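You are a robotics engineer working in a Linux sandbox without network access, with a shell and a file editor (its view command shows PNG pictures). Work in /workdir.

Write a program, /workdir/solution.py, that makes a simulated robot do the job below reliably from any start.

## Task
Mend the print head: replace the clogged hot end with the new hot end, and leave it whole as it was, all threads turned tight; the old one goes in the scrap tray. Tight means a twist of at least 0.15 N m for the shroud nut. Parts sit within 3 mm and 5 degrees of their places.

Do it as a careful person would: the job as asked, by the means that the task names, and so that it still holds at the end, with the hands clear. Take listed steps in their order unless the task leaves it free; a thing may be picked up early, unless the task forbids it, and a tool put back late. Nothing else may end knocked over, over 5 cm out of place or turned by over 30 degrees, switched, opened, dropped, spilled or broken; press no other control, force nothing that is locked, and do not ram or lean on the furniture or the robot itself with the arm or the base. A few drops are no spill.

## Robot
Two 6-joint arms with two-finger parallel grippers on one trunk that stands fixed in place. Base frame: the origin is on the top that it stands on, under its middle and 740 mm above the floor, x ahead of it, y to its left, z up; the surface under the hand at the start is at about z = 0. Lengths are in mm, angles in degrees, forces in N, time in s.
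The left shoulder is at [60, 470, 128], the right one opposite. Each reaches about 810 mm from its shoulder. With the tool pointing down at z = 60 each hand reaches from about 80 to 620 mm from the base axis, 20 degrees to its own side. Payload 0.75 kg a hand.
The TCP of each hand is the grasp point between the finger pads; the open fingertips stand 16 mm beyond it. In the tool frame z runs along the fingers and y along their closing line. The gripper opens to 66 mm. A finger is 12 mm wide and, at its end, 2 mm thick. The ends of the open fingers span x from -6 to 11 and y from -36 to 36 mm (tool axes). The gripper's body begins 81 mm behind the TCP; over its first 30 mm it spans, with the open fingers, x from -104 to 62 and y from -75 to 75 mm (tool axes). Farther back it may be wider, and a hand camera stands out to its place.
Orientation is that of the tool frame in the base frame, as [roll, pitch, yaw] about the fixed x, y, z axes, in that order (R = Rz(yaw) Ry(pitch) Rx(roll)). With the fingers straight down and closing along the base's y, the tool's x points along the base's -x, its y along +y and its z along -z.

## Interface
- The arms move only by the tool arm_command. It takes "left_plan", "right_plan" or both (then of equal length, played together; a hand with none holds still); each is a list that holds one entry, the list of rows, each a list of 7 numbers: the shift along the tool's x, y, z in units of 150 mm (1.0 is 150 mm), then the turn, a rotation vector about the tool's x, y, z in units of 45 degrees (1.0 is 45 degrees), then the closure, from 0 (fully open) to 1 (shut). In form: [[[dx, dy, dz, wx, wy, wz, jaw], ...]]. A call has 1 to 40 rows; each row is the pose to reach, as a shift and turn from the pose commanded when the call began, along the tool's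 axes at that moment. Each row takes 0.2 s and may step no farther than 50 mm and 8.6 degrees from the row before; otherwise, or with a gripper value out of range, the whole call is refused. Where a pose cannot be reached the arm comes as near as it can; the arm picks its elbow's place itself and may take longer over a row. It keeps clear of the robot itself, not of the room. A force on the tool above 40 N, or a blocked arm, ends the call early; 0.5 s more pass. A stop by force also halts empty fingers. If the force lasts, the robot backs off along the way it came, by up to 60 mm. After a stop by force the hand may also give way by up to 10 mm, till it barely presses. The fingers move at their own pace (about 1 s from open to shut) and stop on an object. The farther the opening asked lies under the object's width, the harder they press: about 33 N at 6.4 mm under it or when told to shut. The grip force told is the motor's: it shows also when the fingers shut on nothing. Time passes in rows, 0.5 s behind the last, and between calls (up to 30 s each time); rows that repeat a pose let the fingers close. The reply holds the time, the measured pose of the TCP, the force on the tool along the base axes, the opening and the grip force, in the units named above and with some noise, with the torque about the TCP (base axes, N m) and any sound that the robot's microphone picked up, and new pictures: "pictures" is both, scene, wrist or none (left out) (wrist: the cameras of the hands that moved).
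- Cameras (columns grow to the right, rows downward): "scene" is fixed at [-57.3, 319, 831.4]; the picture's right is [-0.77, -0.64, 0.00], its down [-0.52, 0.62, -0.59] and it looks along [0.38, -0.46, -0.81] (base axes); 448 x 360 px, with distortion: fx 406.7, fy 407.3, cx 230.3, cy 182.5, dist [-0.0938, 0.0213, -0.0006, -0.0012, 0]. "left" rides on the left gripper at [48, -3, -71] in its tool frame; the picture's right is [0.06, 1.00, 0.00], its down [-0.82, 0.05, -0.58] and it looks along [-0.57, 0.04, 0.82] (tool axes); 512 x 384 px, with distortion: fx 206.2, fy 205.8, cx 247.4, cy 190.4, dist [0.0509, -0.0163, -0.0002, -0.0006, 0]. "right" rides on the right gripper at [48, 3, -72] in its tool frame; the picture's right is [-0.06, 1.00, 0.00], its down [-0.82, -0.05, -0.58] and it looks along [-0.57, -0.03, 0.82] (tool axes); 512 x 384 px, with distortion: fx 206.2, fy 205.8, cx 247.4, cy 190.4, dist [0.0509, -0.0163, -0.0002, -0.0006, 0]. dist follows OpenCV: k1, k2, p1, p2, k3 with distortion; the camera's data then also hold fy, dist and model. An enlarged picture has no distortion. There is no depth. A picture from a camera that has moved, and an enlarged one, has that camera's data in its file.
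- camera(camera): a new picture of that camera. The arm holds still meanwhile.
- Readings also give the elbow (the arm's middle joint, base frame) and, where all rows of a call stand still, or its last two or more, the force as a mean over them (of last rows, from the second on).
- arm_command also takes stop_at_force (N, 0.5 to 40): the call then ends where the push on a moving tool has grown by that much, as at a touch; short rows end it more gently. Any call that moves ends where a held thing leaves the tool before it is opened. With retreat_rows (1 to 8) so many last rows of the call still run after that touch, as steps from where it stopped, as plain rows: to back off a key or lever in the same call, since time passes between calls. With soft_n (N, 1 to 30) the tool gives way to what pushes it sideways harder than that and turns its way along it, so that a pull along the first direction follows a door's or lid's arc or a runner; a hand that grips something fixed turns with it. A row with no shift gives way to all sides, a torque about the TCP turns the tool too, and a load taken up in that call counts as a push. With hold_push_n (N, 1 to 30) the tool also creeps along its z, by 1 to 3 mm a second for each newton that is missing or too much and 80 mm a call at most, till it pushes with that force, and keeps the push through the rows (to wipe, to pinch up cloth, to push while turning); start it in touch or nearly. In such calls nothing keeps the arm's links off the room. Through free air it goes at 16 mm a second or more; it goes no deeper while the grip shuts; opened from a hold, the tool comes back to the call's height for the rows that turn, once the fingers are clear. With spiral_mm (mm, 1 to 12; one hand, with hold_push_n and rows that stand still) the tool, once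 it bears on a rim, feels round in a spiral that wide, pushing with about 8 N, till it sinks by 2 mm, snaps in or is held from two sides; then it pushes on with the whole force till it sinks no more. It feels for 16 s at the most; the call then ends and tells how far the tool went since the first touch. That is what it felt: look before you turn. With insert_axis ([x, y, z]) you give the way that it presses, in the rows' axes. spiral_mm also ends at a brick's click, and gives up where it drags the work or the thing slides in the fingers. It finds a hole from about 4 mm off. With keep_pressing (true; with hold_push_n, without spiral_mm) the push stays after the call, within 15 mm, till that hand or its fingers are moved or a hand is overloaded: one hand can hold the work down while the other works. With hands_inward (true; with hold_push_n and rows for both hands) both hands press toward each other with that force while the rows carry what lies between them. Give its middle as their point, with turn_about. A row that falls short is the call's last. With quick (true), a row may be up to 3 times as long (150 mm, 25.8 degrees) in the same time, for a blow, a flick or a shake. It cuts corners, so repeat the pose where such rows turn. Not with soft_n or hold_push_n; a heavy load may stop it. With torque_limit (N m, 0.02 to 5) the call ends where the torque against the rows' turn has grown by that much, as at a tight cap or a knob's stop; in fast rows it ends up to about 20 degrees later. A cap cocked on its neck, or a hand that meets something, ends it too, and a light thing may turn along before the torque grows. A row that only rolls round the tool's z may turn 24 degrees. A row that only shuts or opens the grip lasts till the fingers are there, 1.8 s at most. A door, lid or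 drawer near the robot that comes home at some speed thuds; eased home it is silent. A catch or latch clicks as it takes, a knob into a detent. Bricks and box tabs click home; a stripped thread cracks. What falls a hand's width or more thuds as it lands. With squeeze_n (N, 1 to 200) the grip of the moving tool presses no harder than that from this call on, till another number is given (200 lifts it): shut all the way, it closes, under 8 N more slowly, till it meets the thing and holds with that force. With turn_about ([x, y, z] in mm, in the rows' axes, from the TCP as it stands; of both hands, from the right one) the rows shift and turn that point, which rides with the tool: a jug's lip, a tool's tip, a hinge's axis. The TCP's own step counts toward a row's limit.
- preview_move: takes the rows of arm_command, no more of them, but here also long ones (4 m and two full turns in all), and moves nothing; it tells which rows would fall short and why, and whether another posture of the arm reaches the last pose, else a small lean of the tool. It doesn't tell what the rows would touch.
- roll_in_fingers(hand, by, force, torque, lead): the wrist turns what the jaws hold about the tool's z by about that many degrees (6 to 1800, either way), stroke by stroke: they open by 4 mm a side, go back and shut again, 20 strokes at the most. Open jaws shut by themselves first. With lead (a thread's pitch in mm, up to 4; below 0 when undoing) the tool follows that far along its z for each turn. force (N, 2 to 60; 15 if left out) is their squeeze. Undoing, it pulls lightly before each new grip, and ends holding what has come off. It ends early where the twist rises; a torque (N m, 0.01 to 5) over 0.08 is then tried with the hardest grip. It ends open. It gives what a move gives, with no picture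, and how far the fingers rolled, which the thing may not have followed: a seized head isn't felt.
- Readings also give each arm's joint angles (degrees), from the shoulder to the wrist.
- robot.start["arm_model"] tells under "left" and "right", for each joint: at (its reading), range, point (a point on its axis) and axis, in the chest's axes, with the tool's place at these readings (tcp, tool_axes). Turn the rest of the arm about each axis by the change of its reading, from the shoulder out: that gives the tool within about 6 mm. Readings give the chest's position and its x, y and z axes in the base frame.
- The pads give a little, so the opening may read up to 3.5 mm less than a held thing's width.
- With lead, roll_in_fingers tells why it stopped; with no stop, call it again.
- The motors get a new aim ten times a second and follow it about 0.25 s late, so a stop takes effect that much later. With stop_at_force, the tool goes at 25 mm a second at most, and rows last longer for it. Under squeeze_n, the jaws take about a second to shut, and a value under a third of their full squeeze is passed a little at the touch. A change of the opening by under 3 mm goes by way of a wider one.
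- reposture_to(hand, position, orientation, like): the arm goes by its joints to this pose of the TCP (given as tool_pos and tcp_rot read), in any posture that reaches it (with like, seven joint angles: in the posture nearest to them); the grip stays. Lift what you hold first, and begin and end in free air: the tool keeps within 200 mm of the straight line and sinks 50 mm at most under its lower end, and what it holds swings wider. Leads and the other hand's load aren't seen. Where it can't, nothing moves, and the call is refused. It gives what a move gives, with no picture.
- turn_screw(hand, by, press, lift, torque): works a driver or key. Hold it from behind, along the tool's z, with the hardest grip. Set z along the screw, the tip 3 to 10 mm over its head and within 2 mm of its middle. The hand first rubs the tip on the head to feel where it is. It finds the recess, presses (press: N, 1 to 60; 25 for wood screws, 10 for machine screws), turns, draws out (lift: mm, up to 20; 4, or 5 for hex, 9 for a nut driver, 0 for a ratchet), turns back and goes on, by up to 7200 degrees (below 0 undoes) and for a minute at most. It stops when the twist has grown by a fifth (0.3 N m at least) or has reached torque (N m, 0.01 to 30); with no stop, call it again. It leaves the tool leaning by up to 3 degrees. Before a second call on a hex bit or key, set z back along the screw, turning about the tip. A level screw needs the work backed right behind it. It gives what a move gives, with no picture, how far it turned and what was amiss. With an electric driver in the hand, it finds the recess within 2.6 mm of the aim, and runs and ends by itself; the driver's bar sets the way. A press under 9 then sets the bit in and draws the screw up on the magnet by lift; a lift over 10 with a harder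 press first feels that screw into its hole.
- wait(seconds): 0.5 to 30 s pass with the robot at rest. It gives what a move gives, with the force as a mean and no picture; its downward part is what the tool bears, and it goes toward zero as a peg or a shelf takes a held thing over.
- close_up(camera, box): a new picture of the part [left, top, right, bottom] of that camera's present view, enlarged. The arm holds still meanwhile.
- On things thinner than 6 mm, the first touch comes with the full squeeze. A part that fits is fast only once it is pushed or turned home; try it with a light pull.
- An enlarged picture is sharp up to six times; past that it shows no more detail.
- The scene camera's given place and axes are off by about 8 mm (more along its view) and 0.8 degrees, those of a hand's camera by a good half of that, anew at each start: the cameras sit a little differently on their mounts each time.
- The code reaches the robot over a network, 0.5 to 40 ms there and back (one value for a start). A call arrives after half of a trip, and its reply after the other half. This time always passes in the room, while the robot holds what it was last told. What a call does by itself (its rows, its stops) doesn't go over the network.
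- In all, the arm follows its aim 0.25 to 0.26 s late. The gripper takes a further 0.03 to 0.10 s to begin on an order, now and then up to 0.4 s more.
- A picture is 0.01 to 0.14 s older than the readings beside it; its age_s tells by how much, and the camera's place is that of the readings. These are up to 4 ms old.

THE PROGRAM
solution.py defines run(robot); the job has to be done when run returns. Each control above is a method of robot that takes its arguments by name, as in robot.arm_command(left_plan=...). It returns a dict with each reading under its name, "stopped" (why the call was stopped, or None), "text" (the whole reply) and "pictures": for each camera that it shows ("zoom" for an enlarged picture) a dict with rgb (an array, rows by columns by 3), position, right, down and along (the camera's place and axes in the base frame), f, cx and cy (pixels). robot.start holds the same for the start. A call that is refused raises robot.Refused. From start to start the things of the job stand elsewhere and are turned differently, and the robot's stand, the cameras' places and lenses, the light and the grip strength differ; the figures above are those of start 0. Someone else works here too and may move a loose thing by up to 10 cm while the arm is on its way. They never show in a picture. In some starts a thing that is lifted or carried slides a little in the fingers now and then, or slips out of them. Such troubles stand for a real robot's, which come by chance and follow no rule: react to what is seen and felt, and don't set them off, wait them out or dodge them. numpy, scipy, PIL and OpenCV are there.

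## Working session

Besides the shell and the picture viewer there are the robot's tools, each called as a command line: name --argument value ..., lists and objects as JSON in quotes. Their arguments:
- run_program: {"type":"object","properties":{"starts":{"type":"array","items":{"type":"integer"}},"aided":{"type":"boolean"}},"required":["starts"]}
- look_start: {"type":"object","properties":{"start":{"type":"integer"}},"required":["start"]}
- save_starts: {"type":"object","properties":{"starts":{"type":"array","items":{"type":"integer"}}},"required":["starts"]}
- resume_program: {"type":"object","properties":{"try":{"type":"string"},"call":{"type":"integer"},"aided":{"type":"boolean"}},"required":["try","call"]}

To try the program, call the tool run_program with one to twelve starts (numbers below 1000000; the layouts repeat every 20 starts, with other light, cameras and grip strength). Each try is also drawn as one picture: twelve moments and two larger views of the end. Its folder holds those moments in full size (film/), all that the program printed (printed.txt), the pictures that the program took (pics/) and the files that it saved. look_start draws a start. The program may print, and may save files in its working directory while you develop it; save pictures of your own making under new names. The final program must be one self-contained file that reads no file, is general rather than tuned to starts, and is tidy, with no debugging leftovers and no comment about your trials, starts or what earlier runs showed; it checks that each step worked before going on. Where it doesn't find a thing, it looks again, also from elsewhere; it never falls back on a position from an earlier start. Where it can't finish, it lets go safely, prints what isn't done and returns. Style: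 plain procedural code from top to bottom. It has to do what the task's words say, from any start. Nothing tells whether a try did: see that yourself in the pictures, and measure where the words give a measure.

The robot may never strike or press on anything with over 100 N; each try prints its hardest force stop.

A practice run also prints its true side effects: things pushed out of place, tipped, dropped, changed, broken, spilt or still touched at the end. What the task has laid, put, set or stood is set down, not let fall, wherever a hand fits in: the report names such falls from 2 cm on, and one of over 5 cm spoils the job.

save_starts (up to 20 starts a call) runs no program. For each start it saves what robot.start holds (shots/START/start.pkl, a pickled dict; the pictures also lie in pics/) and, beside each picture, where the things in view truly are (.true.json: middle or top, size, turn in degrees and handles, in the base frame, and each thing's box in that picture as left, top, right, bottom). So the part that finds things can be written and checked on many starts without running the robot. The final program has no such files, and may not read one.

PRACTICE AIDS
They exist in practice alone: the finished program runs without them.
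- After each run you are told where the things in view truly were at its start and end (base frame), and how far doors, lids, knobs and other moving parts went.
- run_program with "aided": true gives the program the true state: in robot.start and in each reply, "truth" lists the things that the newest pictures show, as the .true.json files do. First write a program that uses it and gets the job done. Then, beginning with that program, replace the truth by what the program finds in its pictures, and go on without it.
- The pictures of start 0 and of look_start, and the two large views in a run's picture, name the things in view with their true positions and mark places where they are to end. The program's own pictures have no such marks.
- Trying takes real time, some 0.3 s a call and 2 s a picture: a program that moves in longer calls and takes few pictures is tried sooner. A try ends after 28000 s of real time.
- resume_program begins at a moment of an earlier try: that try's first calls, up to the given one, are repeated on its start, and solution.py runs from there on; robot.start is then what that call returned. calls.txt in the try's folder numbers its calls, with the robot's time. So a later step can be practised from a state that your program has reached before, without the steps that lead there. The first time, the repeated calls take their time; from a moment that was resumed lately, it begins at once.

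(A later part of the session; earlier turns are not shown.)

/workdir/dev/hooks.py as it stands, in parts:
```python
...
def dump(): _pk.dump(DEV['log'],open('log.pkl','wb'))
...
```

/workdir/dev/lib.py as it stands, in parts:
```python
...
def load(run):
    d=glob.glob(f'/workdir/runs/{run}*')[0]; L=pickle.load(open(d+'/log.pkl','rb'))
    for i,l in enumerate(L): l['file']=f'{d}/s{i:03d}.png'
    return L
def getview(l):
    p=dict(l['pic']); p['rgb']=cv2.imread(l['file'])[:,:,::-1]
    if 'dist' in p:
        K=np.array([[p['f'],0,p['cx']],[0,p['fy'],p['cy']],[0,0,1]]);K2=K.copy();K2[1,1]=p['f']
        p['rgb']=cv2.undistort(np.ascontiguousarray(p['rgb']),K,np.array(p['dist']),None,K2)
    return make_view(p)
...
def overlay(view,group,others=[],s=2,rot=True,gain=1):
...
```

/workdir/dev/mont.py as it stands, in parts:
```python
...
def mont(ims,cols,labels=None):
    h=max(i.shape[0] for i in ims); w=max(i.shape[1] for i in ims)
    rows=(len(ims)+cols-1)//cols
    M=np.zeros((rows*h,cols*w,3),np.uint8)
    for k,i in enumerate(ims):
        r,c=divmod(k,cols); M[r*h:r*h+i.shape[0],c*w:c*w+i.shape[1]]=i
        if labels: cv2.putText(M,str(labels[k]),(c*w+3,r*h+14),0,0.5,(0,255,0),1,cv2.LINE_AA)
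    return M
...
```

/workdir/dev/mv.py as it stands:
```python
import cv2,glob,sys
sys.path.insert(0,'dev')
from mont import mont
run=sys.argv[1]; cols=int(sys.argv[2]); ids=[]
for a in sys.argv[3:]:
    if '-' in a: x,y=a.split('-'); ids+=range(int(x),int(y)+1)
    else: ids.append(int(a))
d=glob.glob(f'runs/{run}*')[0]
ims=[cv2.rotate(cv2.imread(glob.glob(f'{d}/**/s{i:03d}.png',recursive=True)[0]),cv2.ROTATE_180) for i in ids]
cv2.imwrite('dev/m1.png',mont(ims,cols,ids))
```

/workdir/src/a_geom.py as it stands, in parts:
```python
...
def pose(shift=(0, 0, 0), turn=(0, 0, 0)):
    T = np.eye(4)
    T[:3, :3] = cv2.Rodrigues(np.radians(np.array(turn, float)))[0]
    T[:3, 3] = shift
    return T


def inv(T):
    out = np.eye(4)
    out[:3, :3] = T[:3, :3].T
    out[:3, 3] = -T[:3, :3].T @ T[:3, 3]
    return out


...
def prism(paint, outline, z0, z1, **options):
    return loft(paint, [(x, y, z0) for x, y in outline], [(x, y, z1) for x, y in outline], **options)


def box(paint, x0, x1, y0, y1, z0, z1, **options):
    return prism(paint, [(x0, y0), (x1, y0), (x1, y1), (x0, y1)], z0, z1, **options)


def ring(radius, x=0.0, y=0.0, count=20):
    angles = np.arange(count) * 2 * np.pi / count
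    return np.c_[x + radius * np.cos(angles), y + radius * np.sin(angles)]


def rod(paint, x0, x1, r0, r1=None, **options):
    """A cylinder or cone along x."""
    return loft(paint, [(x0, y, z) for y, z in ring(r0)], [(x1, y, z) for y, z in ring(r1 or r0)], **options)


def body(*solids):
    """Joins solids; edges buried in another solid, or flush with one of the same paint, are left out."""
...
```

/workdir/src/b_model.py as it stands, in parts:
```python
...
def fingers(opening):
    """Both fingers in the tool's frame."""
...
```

```bash
cd /workdir && cat runs/012_start0/notes.txt | cut -c1-230; ls runs/012_start0 | head -80
```

```text
[3 8s] 0.9909766861485635 [ 48.8  -4.4 -72.4] [-27.9 -26.5  83. ]
[4 8s] track first 1 0.91 [-3.2  6.5 -0.1] [-1.3  1.4  1.2] [0.06 0.05 0.14 0.09 0.12 0.06]
[8 17s] track hover right nut 2 0.83 [-0.6  1.9 -0.3] [-0.5 -0.2 -0. ] [0.06 0.06 0.14 0.08 0.07 0.07]
[20 39s] back [306.5  32.4  76.3] [ -0.1  -0.2 157.9]
[23 48s] back [307.1  31.3  76.6] [ -0.7   0.2 157.8]
[25 56s] back [306.8  31.6  77. ] [ -0.4   0.3 157.9]
[27 64s] back [307.1  31.6  77.8] [ -0.6   0.2 157.9]
[29 72s] back [306.6  32.2  77.9] [ -0.4   0.2 157.9]
[31 80s] back [307.2  30.6  78.4] [ -0.8   0.5 157.6]
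[35 88s] pull 4.494000349823864 F[2.9, -5.9, 0.2] T[0.13, 0.09, 0.03] op 20.7 ff 17.9
[35 88s] grip right nut [307.2  31.4  83.6] [ -0.5  -0.2 111.2] F[2.9, -5.9, 0.2] T[0.13, 0.09, 0.03] op 20.7 ff 17.9
[37 90s] track held right nut 3 0.85 [-0.4  0.3 -0.2] [0.3 0.1 0.2] [0.07 0.09 0.19 0.19 0.11 0.08]
[38 90s] shot held right nut 4
[38 90s] [307.5  32.2  99.2] [  0.3   0.  111.5] F[-0.5, 1.1, -2.0] T[-0.14, 0.0, -0.03] op 20.7 ff 17.6 [([307.0, 89.0, 62.0], -90.0, 0), ([307.0, 32.0, 87.0], -55.0, 1)]
[40 96s] down [319.  181.1  18.9] [ -0.    0.3 112.4] F[-2.3, 1.9, -0.9] T[-0.13, -0.09, -0.01] op 20.7 ff 17.9
[44 100s] shot laid right nut 5
[44 100s] [([307.0, 89.0, 62.0], -90.0, 0), ([318.0, 181.0, 7.0], -54.0, 0)]
[49 113s] track hover left nut 6 0.89 [ 0.7 -0.3  0.7] [-0.  -0.2 -0.1] [0.06 0.05 0.14 0.08 0.08 0.06]
[54 126s] back [306.5  89.3  76.2] [ -0.1   0.1 157.8]
[56 134s] back [306.5  89.3  76.7] [ -0.1   0.1 157.9]
[58 141s] back [306.8  89.8  76.6] [ -0.2   0.  157.9]
[60 149s] back [306.8  89.1  77.3] [ -0.2   0.3 157.7]
[62 157s] back [307.   89.5  77.7] [ -0.4   0.1 157.7]
[64 165s] back [307.1  88.6  78.3] [ -0.5   0.4 157.9]
[68 174s] pull 5.095476747660825 F[1.0, -1.2, -1.1] T[0.01, 0.06, 0.0] op 21.0 ff 18.3
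[68 174s] grip left nut [306.9  88.9  85.5] [ -0.3   0.1 112. ] F[1.0, -1.2, -1.1] T[0.01, 0.06, 0.0] op 21.0 ff 18.3
[70 176s] track held left nut 7 0.9 [-0.2  0.1 -0. ] [ 0. -0.  0.] [0.05 0.07 0.13 0.11 0.07 0.06]
[71 176s] shot held left nut 8
[71 176s] [306.7  90.1  99. ] [ -0.1   0.1 112.5] F[-0.5, -0.3, -0.8] T[0.02, 0.03, 0.03] op 21.0 ff 17.6 [([307.0, 90.0, 86.0], -56.0, 0), ([318.0, 181.0, 7.0], -54.0, 0)]
[73 181s] down [319.2 239.9  20. ] [ -0.3   0.5 112.3] F[-1.9, 2.5, 3.4] T[0.07, -0.03, 0.0] op 21.0 ff 17.8
[77 186s] shot laid left nut 9
[77 186s] [([318.0, 240.0, 7.0], -56.0, 0), ([318.0, 181.0, 7.0], -54.0, 0)]
[79 189s] shot laid left nut 10
[83 199s] track hover shroud 11 0.92 [-0.2 -0.1 -0. ] [-0.2  0.2 -0.1] [0.04 0.07 0.11 0.1  0.06 0.05]
[87 206s] grip shroud [280.6  59.4  56.8] [  -0.     0.5 -180. ] F[1.7, -3.9, -0.5] T[0.11, 0.01, 0.01] op 51.0 ff 18.1
[89 209s] track held shroud 12 0.9 [ 0.2  0.3 -0.1] [ 0.2 -0.1 -0. ] [0.07 0.15 0.28 0.21 0.16 0.08]
[90 209s] shot held shroud 13
[90 209s] [280.4  60.6  98.1] [ -0.2  -0.3 179.9] F[1.9, -3.8, -0.1] T[0.11, 0.1, -0.03] op 51.0 ff 18.7 [([282.0, 60.0, 88.0], -90.0, 0), ([318.0, 240.0, 7.0], -56.0, 0), ([318.0, 181.0, 7.0], -54.0, 0)]
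[92 216s] down [146.  240.3  18.1] [ -0.5   0.3 179.9] F[-1.0, 1.0, 2.0] T[0.07, -0.03, 0.0] op 51.0 ff 18.5
[96 219s] shot laid shroud 14
[96 219s] [([146.0, 238.0, 9.0], -90.0, 0), ([318.0, 240.0, 7.0], -56.0, 0), ([318.0, 181.0, 7.0], -54.0, 0)]
[98 223s] shot laid shroud 15
[100 226s] shot laid shroud 16
[103 232s] track stage fan 17 0.92 [-0.2 -0.3 -0.3] [-0.2 -0.4  0.1] [0.07 0.07 0.13 0.11 0.1  0.07]
[104 232s] shot stage fan 18
[106 237s] track stage fan 19 0.95 [ 0.4  0.4 -0. ] [ 0.  -0.7  0.2] [0.07 0.07 0.14 0.11 0.14 0.08]
[107 237s] shot stage fan 20
[109 240s] track stage fan 21 0.86 [-0.3 -0.2  0.3] [ 0.  -0.3 -0.3] [0.06 0.07 0.13 0.11 0.09 0.07]
[110 240s] shot stage fan 22
[112 244s] track hover fan 23 0.91 [ 0.1 -0.   0.2] [ 0.  -0.5  0. ] [0.04 0.06 0.12 0.09 0.08 0.06]
[116 250s] grip fan [275.7  60.2  58.8] [   0.3    0.1 -180. ] F[1.1, -1.1, -0.5] T[0.09, 0.01, 0.02] op 39.0 ff 17.9
[118 253s] track held fan 24 0.9 [-0.1  0.6 -0.1] [ 0.4 -0.1 -0. ] [0.05 0.13 0.19 0.16 0.12 0.06]
[119 253s] shot held fan 25
[119 253s] [276.8  60.9  95.2] [ -0.    0.3 180. ] F[1.0, -1.2, -0.7] T[0.0, 0.05, -0.02] op 39.0 ff 18.4 [([280.0, 60.0, 82.0], -90.0, 0), ([146.0, 238.0, 9.0], -90.0, 0)]
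[121 259s] down [237.3 250.2  17.2] [   0.3   -0.7 -179.9] F[-0.9, 1.8, 8.0] T[0.24, 0.18, 0.01] op 39.0 ff 18.5
[125 264s] shot laid fan 26
[125 264s] [([239.0, 249.0, 5.0], -90.0, 0), ([146.0, 238.0, 9.0], -90.0, 0)]
[127 267s] shot laid fan 27
[129 271s] shot laid fan 28
[132 276s] track hover clamp 29 0.85 [ 0.3 -0.3 -0.6] [-0.8 -0.4  0.1] [0.06 0.11 0.14 0.17 0.09 0.06]
[140 288s] grip clamp [307.4  57.2  58.6] [  0.2   0.1 -90. ] F[-1.2, 1.4, 0.4] T[-0.08, -0.01, -0.04] op 13.2 ff 19.7
[142 291s] track held clamp 30 0.95 [ 0.2 -0.3 -0. ] [-0.2 -0.   0. ] [0.4  0.13 0.33 0.21 0.46 0.07]
[143 291s] shot held clamp 31
[143 291s] [307.7  56.5 102.4] [ -0.1   0.1 -90. ] F[2.4, -3.1, 0.4] T[0.08, 0.05, 0.0] op 13.2 ff 18.9 [([307.0, 59.0, 87.0], -90.0, 0)]
[145 298s] down [226.8 168.8  23.5] [ -0.2   0.8 179.8] F[0.8, -1.0, 5.5] T[0.1, 0.21, 0.01] op 13.2 ff 20.0
[149 303s] shot laid clamp 32
[149 303s] [([227.0, 169.0, 8.0], 180.0, 0)]
[151 307s] shot laid clamp 33
[153 310s] shot laid clamp 34
[156 316s] track stage clogged hot end 35 0.93 [ 0.4 -1.2  0.3] [-1.1 -0.4 -0.1] [0.22 0.14 0.16 0.19 0.25 0.08]
[157 316s] shot stage clogged hot end 36
[159 320s] track stage clogged hot end 37 0.92 [0.3 1.  0.3] [ 0.3 -0.8  0.3] [0.17 0.24 0.19 0.3  0.21 0.08]
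[160 320s] shot stage clogged hot end 38
[162 324s] track stage clogged hot end 39 0.92 [ 0.1 -0.6  0.2] [-0.2 -0.4 -0.2] [0.23 0.11 0.17 0.16 0.25 0.07]
[163 324s] shot stage clogged hot end 40
[165 328s] track hover clogged hot end 41 0.93 [ 0.  -0.5 -0. ] [-0.3 -0.4 -0. ] [0.14 0.3  0.16 0.35 0.2  0.07]
[173 340s] grip clogged hot end [275.2  59.2  41.2] [ -0.2   0.  179.9] F[1.1, -2.1, 0.4] T[0.07, 0.11, -0.01] op 21.3 ff 18.0
[175 344s] track held clogged hot end 42 0.96 [-0.4 -0.6  0.3] [-0.1  0.2  0. ] [0.22 0.42 0.27 0.49 0.37 0.09]
[176 344s] shot held clogged hot end 43
[176 344s] [277.4  59.9 103.4] [  0.3  -0.2 179.9] F[0.5, -1.0, -0.5] T[0.01, 0.08, -0.01] op 21.3 ff 18.1 [([399.0, -24.0, 11.0], 178.0, 0), ([276.0, 61.0, 91.0], -90.0, 0)]
[178 349s] down [128.  150.5  23.7] [ -0.6   0.2 179.7] F[-0.3, 1.2, 4.5] T[0.17, 0.02, 0.01] op 21.3 ff 17.6
[182 354s] shot laid clogged hot end 44
[182 354s] [([399.0, -24.0, 11.0], 178.0, 0), ([126.0, 151.0, 11.0], -90.0, 0)]
[184 357s] shot laid clogged hot end 45
[186 361s] shot laid clogged hot end 46
[189 366s] track stage empty 47 0.92 [-1.4 -0.5 -0.4] [-0.7  0.2  0.1] [0.17 0.21 0.18 0.27 0.2  0.08]
[190 366s] shot stage empty 48
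[192 369s] track stage empty 49 0.93 [-0.2 -0.7 -0.2] [-0.2 -0.2 -0.1] [0.21 0.11 0.17 0.16 0.24 0.07]
[193 369s] shot stage empty 50
[195 373s] track stage empty 51 0.94 [0.6 0.4 0.2] [ 0.1 -0.7  0. ] [0.1  0.18 0.14 0.21 0.14 0.06]
[196 373s] shot stage empty 52
[199 376s] shot new 54
[201 380s] shot new 55
[203 384s] shot new 56
[203 384s] CHECKPOINT end
calls.txt
ck_end.pkl
film
film.png
log.pkl
notes.txt
pics
printed.txt
s000.png
s001.png
s002.png
s003.png
s004.png
s005.png
s006.png
s007.png
s008.png
s009.png
s010.png
s011.png
s012.png
s013.png
s014.png
s015.png
s016.png
s017.png
s018.png
s019.png
s020.png
s021.png
s022.png
s023.png
s024.png
s025.png
s026.png
s027.png
s028.png
s029.png
s030.png
s031.png
s032.png
s033.png
s034.png
s035.png
s036.png
s037.png
s038.png
s039.png
s040.png
s041.png
s042.png
s043.png
s044.png
s045.png
s046.png
s047.png
s048.png
s049.png
s050.png
s051.png
s052.png
s053.png
s054.png
s055.png
s056.png
solution.py
```

```bash
cd /workdir && cat dev/mont.py; python dev/mv.py 012_start0 3 18 20 22 36 38 40 48 50 52; python -c "
import cv2;print(cv2.imread('dev/m1.png').shape, cv2.imread('runs/012_start0/s018.png').shape)"
```

```text
import sys,cv2,numpy as np
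def mont(ims,cols,labels=None):
    h=max(i.shape[0] for i in ims); w=max(i.shape[1] for i in ims)
    rows=(len(ims)+cols-1)//cols
    M=np.zeros((rows*h,cols*w,3),np.uint8)
    for k,i in enumerate(ims):
        r,c=divmod(k,cols); M[r*h:r*h+i.shape[0],c*w:c*w+i.shape[1]]=i
        if labels: cv2.putText(M,str(labels[k]),(c*w+3,r*h+14),0,0.5,(0,255,0),1,cv2.LINE_AA)
    return M
if __name__=='__main__':
    out=sys.argv[1]; cols=int(sys.argv[2]); s=float(sys.argv[3])
    fs=sys.argv[4:]
    ims=[cv2.resize(cv2.imread(f),None,fx=s,fy=s,interpolation=cv2.INTER_AREA if s<1 else cv2.INTER_CUBIC) for f in fs]
    cv2.imwrite(out,mont(ims,cols,[f[-28:] for f in fs]))
(1152, 1536, 3) (384, 512, 3)
```

View /workdir/dev/m1.png

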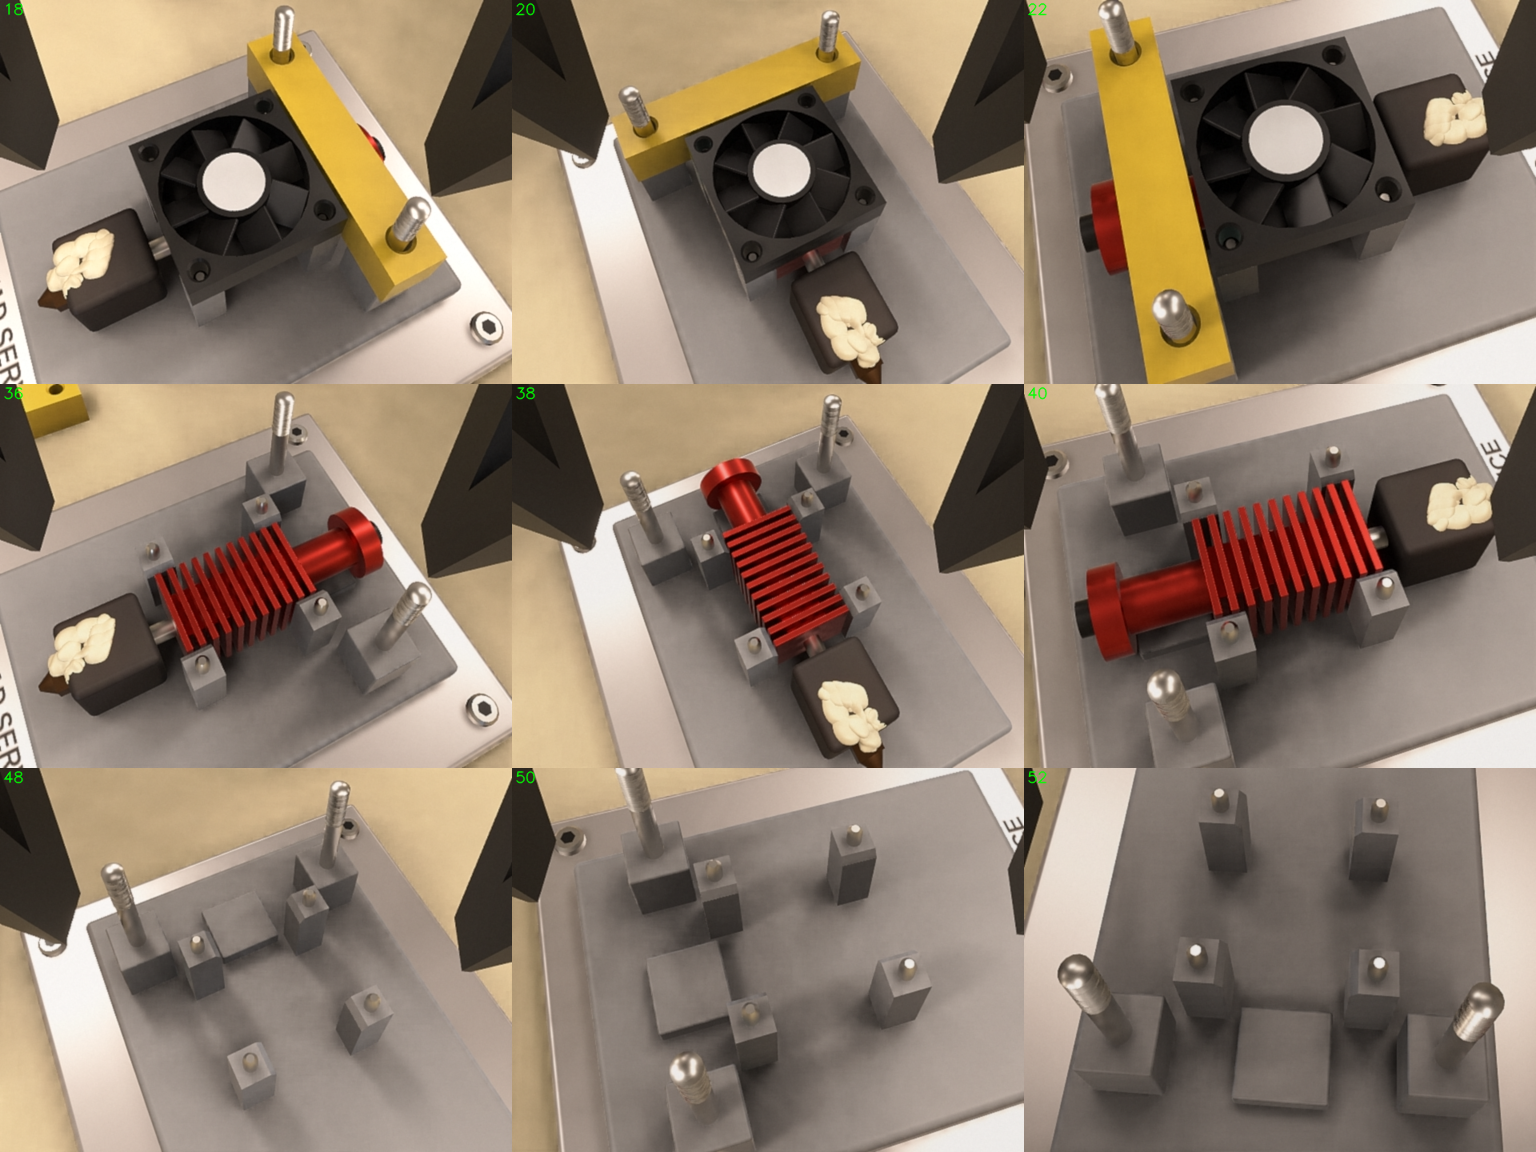

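```bash
cd /workdir && python dev/mv.py 012_start0 4 3 4 12 13 24 25 30 31 42 43 5 10; cp dev/m1.png dev/m2.png;  python dev/mv.py 012_start0 4 14 15 16 26 27 32 33 44 45 54 55 56
```

```text
(no output)
```

View /workdir/dev/m2.png

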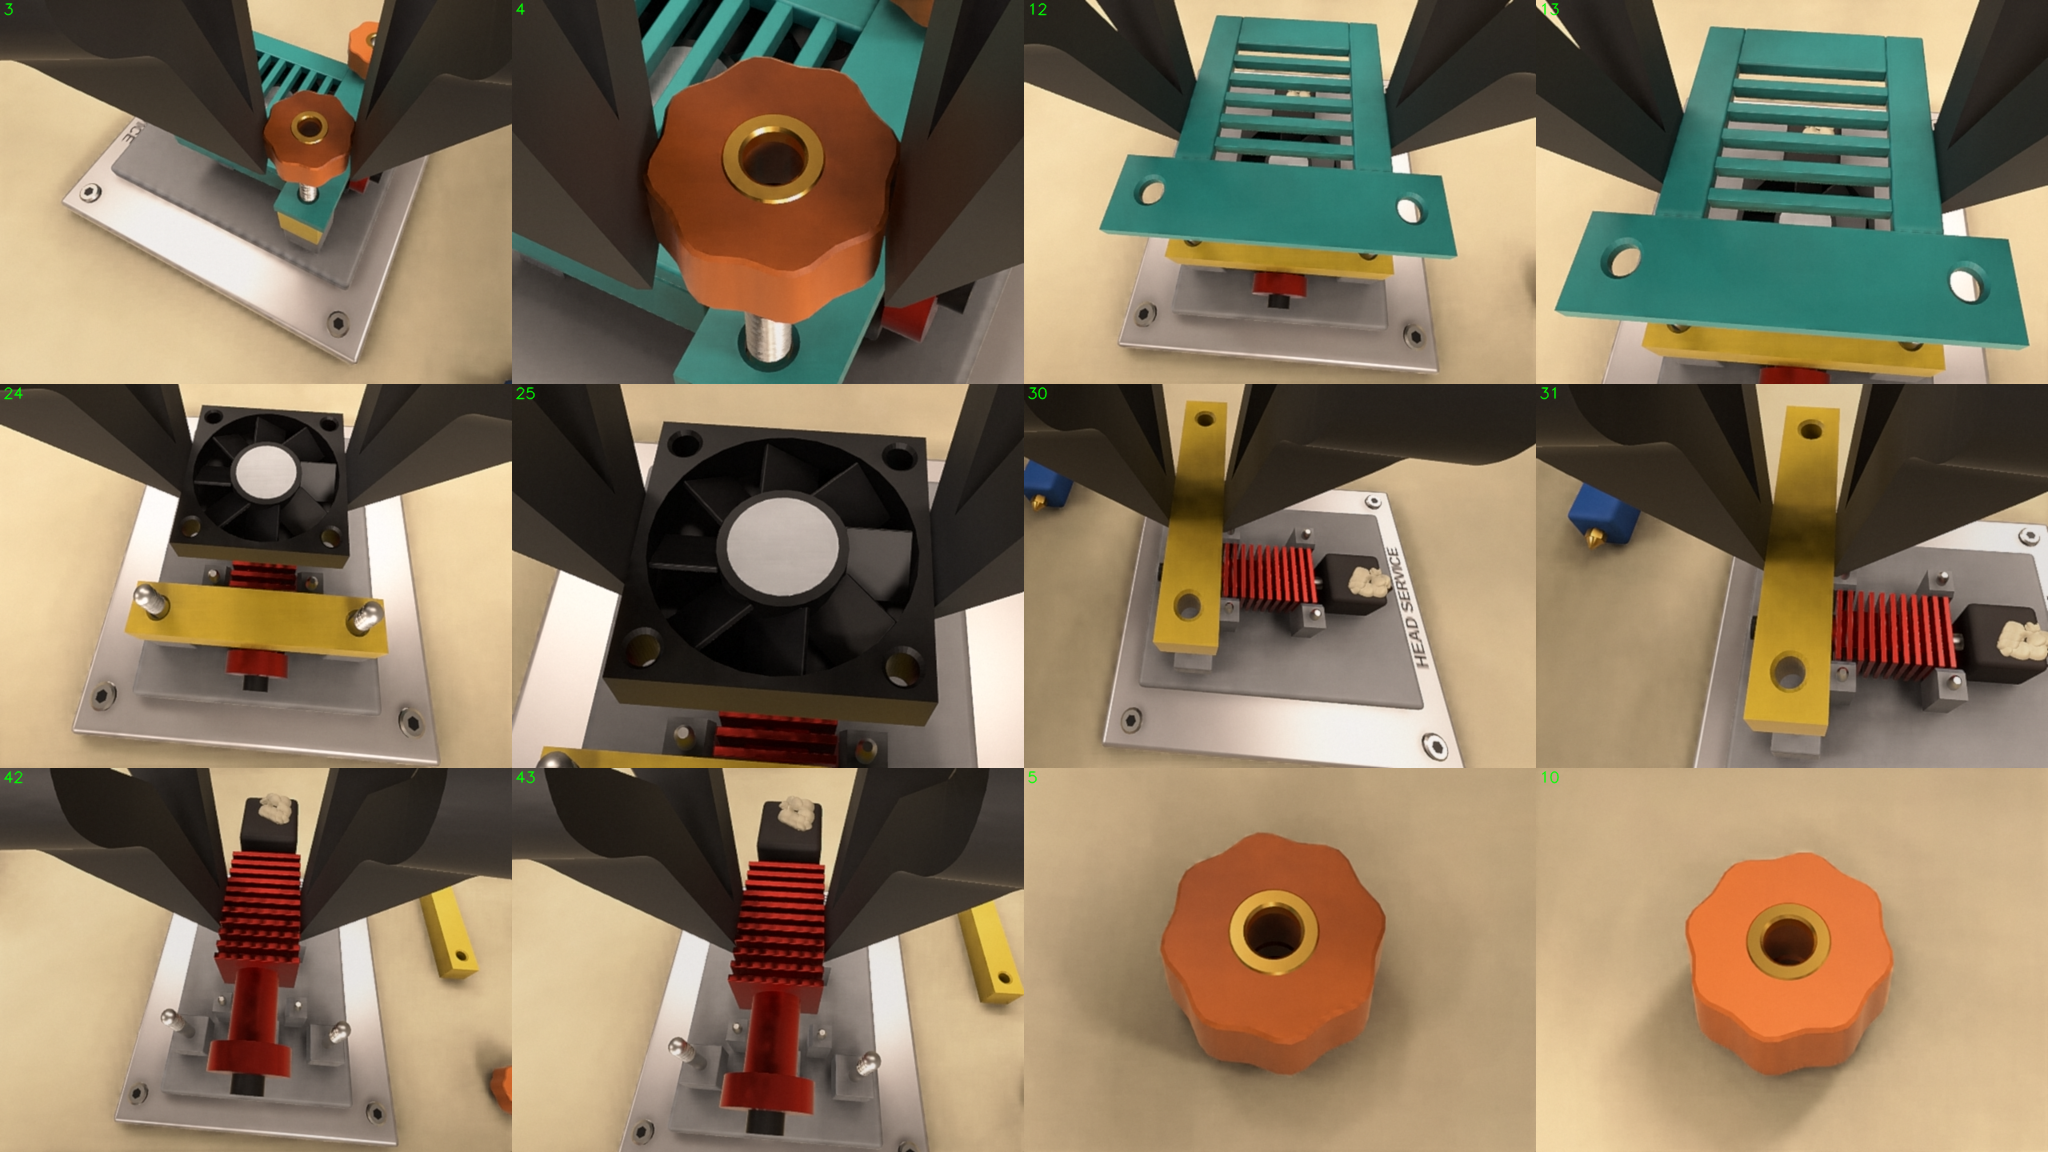

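View /workdir/dev/m1.png

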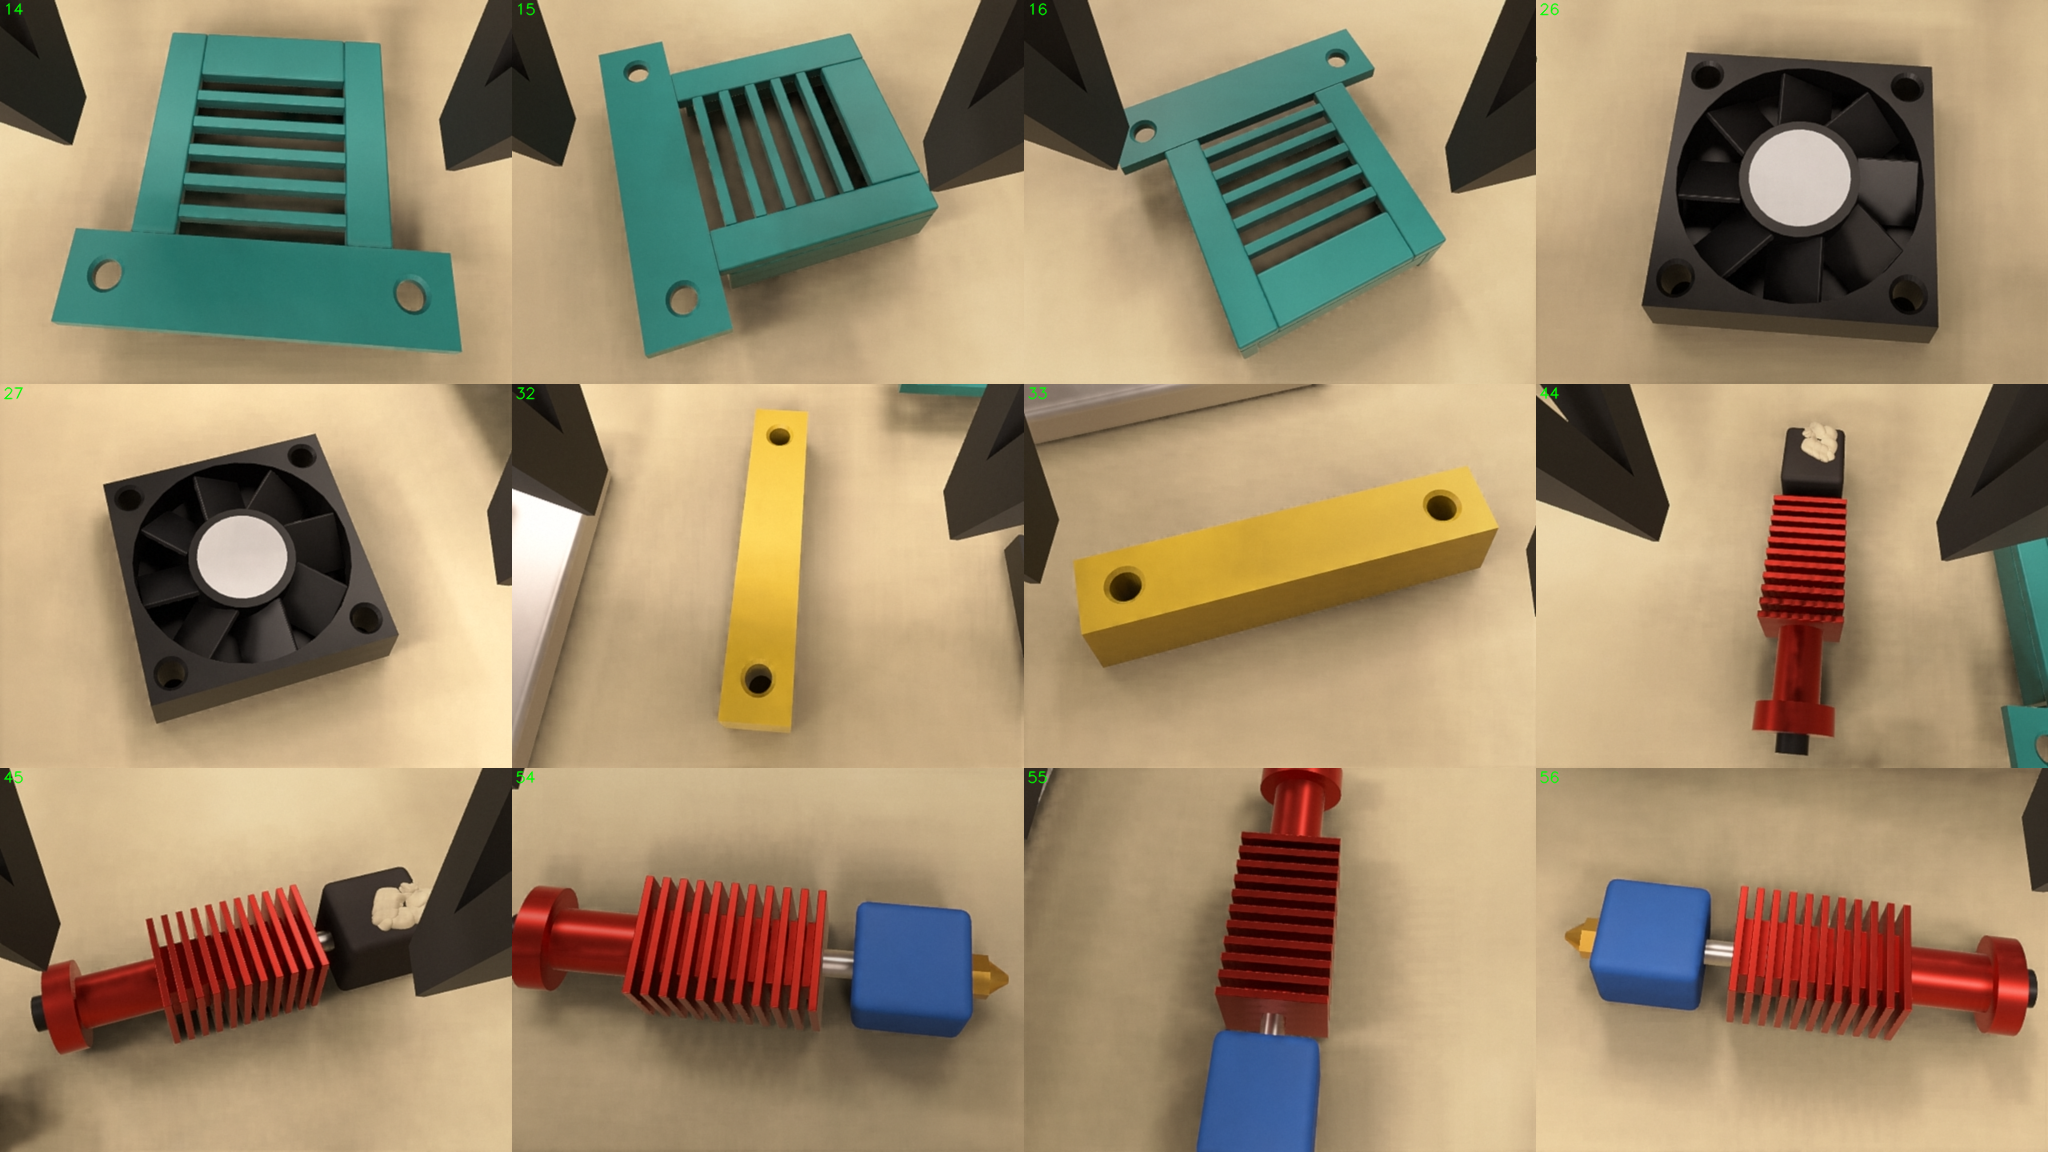

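```bash
cd /workdir && cat > dev/model2.py <<'E'
from lib import *
I=np.eye(4)
P=dict(px0=-102.9,px1=33.4,py=61.2,pz=9.6,sx0=-93,sx1=23,sy=53,sz=13.5,sr=1.7,ux0=-90,ux1=22,uy=42,uz=17,
 bx=7,by=7,bz=35,st=29,sr2=2.5,stz=68,qx0=-44,qx1=-12,qy=16,qw=4,qz=41,
 f0=-45.5,fp=3.4,ft=1.4,fw=11,fz0=18,fz1=40,az=29,nr=6,fl0=8,fl1=14,flr=9,e1=18,er=3.5,k0=-72,k1=-52,kw=10,kh=10,
 fa=20,fz=51,fzb=41,hr=7.5,hz=50.5,fc=-28,
 cx=7,cy=37,cz0=35,cz1=51,
 hx0=-57.7,hx1=9,hbx=-8,hy=26,hby=37,hz1=55,hbz=55,hbz0=51,hz0=38,hfz=42,gx0=-45.6,gx1=-42,gp=6.8,gw=3.3,gy=16.7,gz=52,ho=3.2,
 ur=10.44,ua=.43,uz1=69,uz0=59,ub=4.4,y1=0,y2=0)
def o(P): return type('o',(),P)
def fixture(P):
    p=o(P)
    s=[box('steel',p.px0,p.px1,-p.py,p.py,p.pz-.1,p.pz,spacing=3),box('grey',p.ux0,p.ux1,-p.uy,p.uy,p.uz-.1,p.uz,spacing=3)]
    s+=[prism('black',ring(p.sr,x,y,12),p.sz-.02,p.sz,spacing=1) for x in(p.sx0,p.sx1) for y in(-p.sy,p.sy)]
    s+=[box('grey',-p.bx,p.bx,y-p.by,y+p.by,18,p.bz) for y in(p.st,-p.st)]
    s+=[box('grey',x-p.qw,x+p.qw,y-p.qw,y+p.qw,18,p.qz) for x in(p.qx0,p.qx1) for y in(p.qy,-p.qy)]
    s+=[prism('grey',ring(p.sr2,0,y,16),p.bz+.1,p.stz,weight=.3) for y in(p.st,-p.st)]
    return body(*s)
def end(P,c):
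    p=o(P)
    s=[box('red',p.f0+k*p.fp,p.f0+k*p.fp+p.ft,-p.fw,p.fw,p.fz0-p.az,p.fz1-p.az) for k in range(11)]
    s+=[rod('red',p.f0+.2,p.fl0,p.nr),rod('red',p.fl0,p.fl1,p.flr),rod('black',p.fl1,p.e1,p.er),box(c,p.k0,p.k1,-p.kw,p.kw,-p.kh,p.kh)]
    return (body(*s),pose((0,0,p.az)))
def fan(P):
    p=o(P)
    return (body(box('black',-p.fa,p.fa,-p.fa,p.fa,p.fzb,p.fz),prism('steel',ring(p.hr),p.fz,p.fz+.02)),pose((p.fc,0,0)))
def clamp(P):
    p=o(P)
    return (body(box('yellow',-p.cx,p.cx,-p.cy,p.cy,p.cz0,p.cz1)),I)
def shroud(P):
    p=o(P)
    s=[box('teal',p.hx0,p.gx0,-p.hy,p.hy,p.gz,p.hz1),box('teal',p.hx0,p.hx0+2.4,-p.hy,p.hy,p.hfz,p.hz1),box('teal',p.hbx,p.hx1,-p.hby,p.hby,p.hbz0,p.hbz)]
    for k in(-1,1):
        s+=[box('teal',p.hx0,p.hbx,k*p.hy,k*(p.hy-2.4),p.hz0,p.hz1),box('teal',p.hx0,p.hbx,k*p.hy,k*p.gy,p.gz,p.hz1)]
    s+=[box('teal',p.gx1+k*p.gp,p.gx1+k*p.gp+p.gw,-p.gy,p.gy,p.gz,p.hz1,spacing=4) for k in range(5)]
    return (body(*s),I)
def nut(P):
    p=o(P);a=np.arange(48)*2*np.pi/48
    return (body(prism('orange',ring(p.ur+p.ua*np.cos(8*a),count=48),p.uz0,p.uz1),prism('brass',ring(p.ub),p.uz1,p.uz1+.02)),I)
B=dict(empty=lambda P:[(fixture(P),I)],end=lambda P:[(fixture(P),I),end(P,'black')],fan=lambda P:[(fixture(P),I),end(P,'black'),fan(P),clamp(P)],
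 clamp=lambda P:[(fixture(P),I),end(P,'black'),clamp(P)],shroud=lambda P:[(fixture(P),I),end(P,'black'),fan(P),clamp(P),shroud(P)],
 lshroud=lambda P:[shroud(P)],lfan=lambda P:[fan(P)],lclamp=lambda P:[clamp(P)],lend=lambda P:[end(P,'black')],new=lambda P:[end(P,'blue')],lnut=lambda P:[nut(P)])
E
cat > dev/t10.py <<'E'
from model2 import *
H=pose((307,60,0))
items=[]
for run in('012_start0','012_start31'):
    L=load(run)
    print([(i,l['tag']) for i,l in enumerate(L)])
    for i,l in enumerate(L):
        k={'stage fan':'fan','hover fan':'fan','hover clamp':'clamp','stage clogged hot end':'end','hover clogged hot end':'end','stage empty':'empty','hover shroud':'shroud'}.get(l['tag'])
        if k:
            v=getview(l);v['T']=l['T'];v['fingers']=[(fingers(l['state']['left_opening']),inv(l['mount']))]
            items.append(dict(view=v,build=B[k],T=H.copy(),slack=[1,1,1,1,1,1],id=(run,i)))
pickle.dump([{k:v for k,v in it.items() if k!='build'} for it in items],open('/tmp/it.pkl','wb'))
sel=[it for it in items if it['id'][0]=='012_start0' and it['id'][1] in(18,22,36,40,50,52)]
cv2.imwrite('dev/m1.png',mont([overlay(it['view'],[(s,it['T']@T) for s,T in it['build'](P)]) for it in sel],2))
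E
python dev/t10.py
```

```text
[(0, 'look'), (1, 'first'), (2, 'hover right nut'), (3, 'held right nut'), (4, 'held right nut'), (5, 'laid right nut'), (6, 'hover left nut'), (7, 'held left nut'), (8, 'held left nut'), (9, 'laid left nut'), (10, 'laid left nut'), (11, 'hover shroud'), (12, 'held shroud'), (13, 'held shroud'), (14, 'laid shroud'), (15, 'laid shroud'), (16, 'laid shroud'), (17, 'stage fan'), (18, 'stage fan'), (19, 'stage fan'), (20, 'stage fan'), (21, 'stage fan'), (22, 'stage fan'), (23, 'hover fan'), (24, 'held fan'), (25, 'held fan'), (26, 'laid fan'), (27, 'laid fan'), (28, 'laid fan'), (29, 'hover clamp'), (30, 'held clamp'), (31, 'held clamp'), (32, 'laid clamp'), (33, 'laid clamp'), (34, 'laid clamp'), (35, 'stage clogged hot end'), (36, 'stage clogged hot end'), (37, 'stage clogged hot end'), (38, 'stage clogged hot end'), (39, 'stage clogged hot end'), (40, 'stage clogged hot end'), (41, 'hover clogged hot end'), (42, 'held clogged hot end'), (43, 'held clogged hot end'), (44, 'laid clogged hot end'), (45, 'laid clogged hot end'), (46, 'laid clogged hot end'), (47, 'stage empty'), (48, 'stage empty'), (49, 'stage empty'), (50, 'stage empty'), (51, 'stage empty'), (52, 'stage empty'), (53, 'look'), (54, 'new'), (55, 'new'), (56, 'new')]
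[(0, 'look'), (1, 'first'), (2, 'hover right nut'), (3, 'held right nut'), (4, 'held right nut'), (5, 'laid right nut'), (6, 'hover left nut'), (7, 'held left nut'), (8, 'held left nut'), (9, 'laid left nut'), (10, 'laid left nut'), (11, 'hover shroud'), (12, 'held shroud'), (13, 'held shroud'), (14, 'laid shroud'), (15, 'laid shroud'), (16, 'laid shroud'), (17, 'stage fan'), (18, 'stage fan'), (19, 'stage fan'), (20, 'stage fan'), (21, 'stage fan'), (22, 'stage fan'), (23, 'hover fan'), (24, 'held fan'), (25, 'held fan'), (26, 'laid fan'), (27, 'laid fan'), (28, 'laid fan'), (29, 'hover clamp'), (30, 'held clamp'), (31, 'held clamp'), (32, 'laid clamp'), (33, 'laid clamp'), (34, 'laid clamp'), (35, 'stage clogged hot end'), (36, 'stage clogged hot end'), (37, 'stage clogged hot end'), (38, 'stage clogged hot end'), (39, 'stage clogged hot end'), (40, 'stage clogged hot end'), (41, 'hover clogged hot end'), (42, 'held clogged hot end'), (43, 'held clogged hot end'), (44, 'laid clogged hot end'), (45, 'laid clogged hot end'), (46, 'laid clogged hot end'), (47, 'stage empty'), (48, 'stage empty'), (49, 'stage empty'), (50, 'stage empty'), (51, 'stage empty'), (52, 'stage empty'), (53, 'look'), (54, 'new'), (55, 'new'), (56, 'new')]
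```

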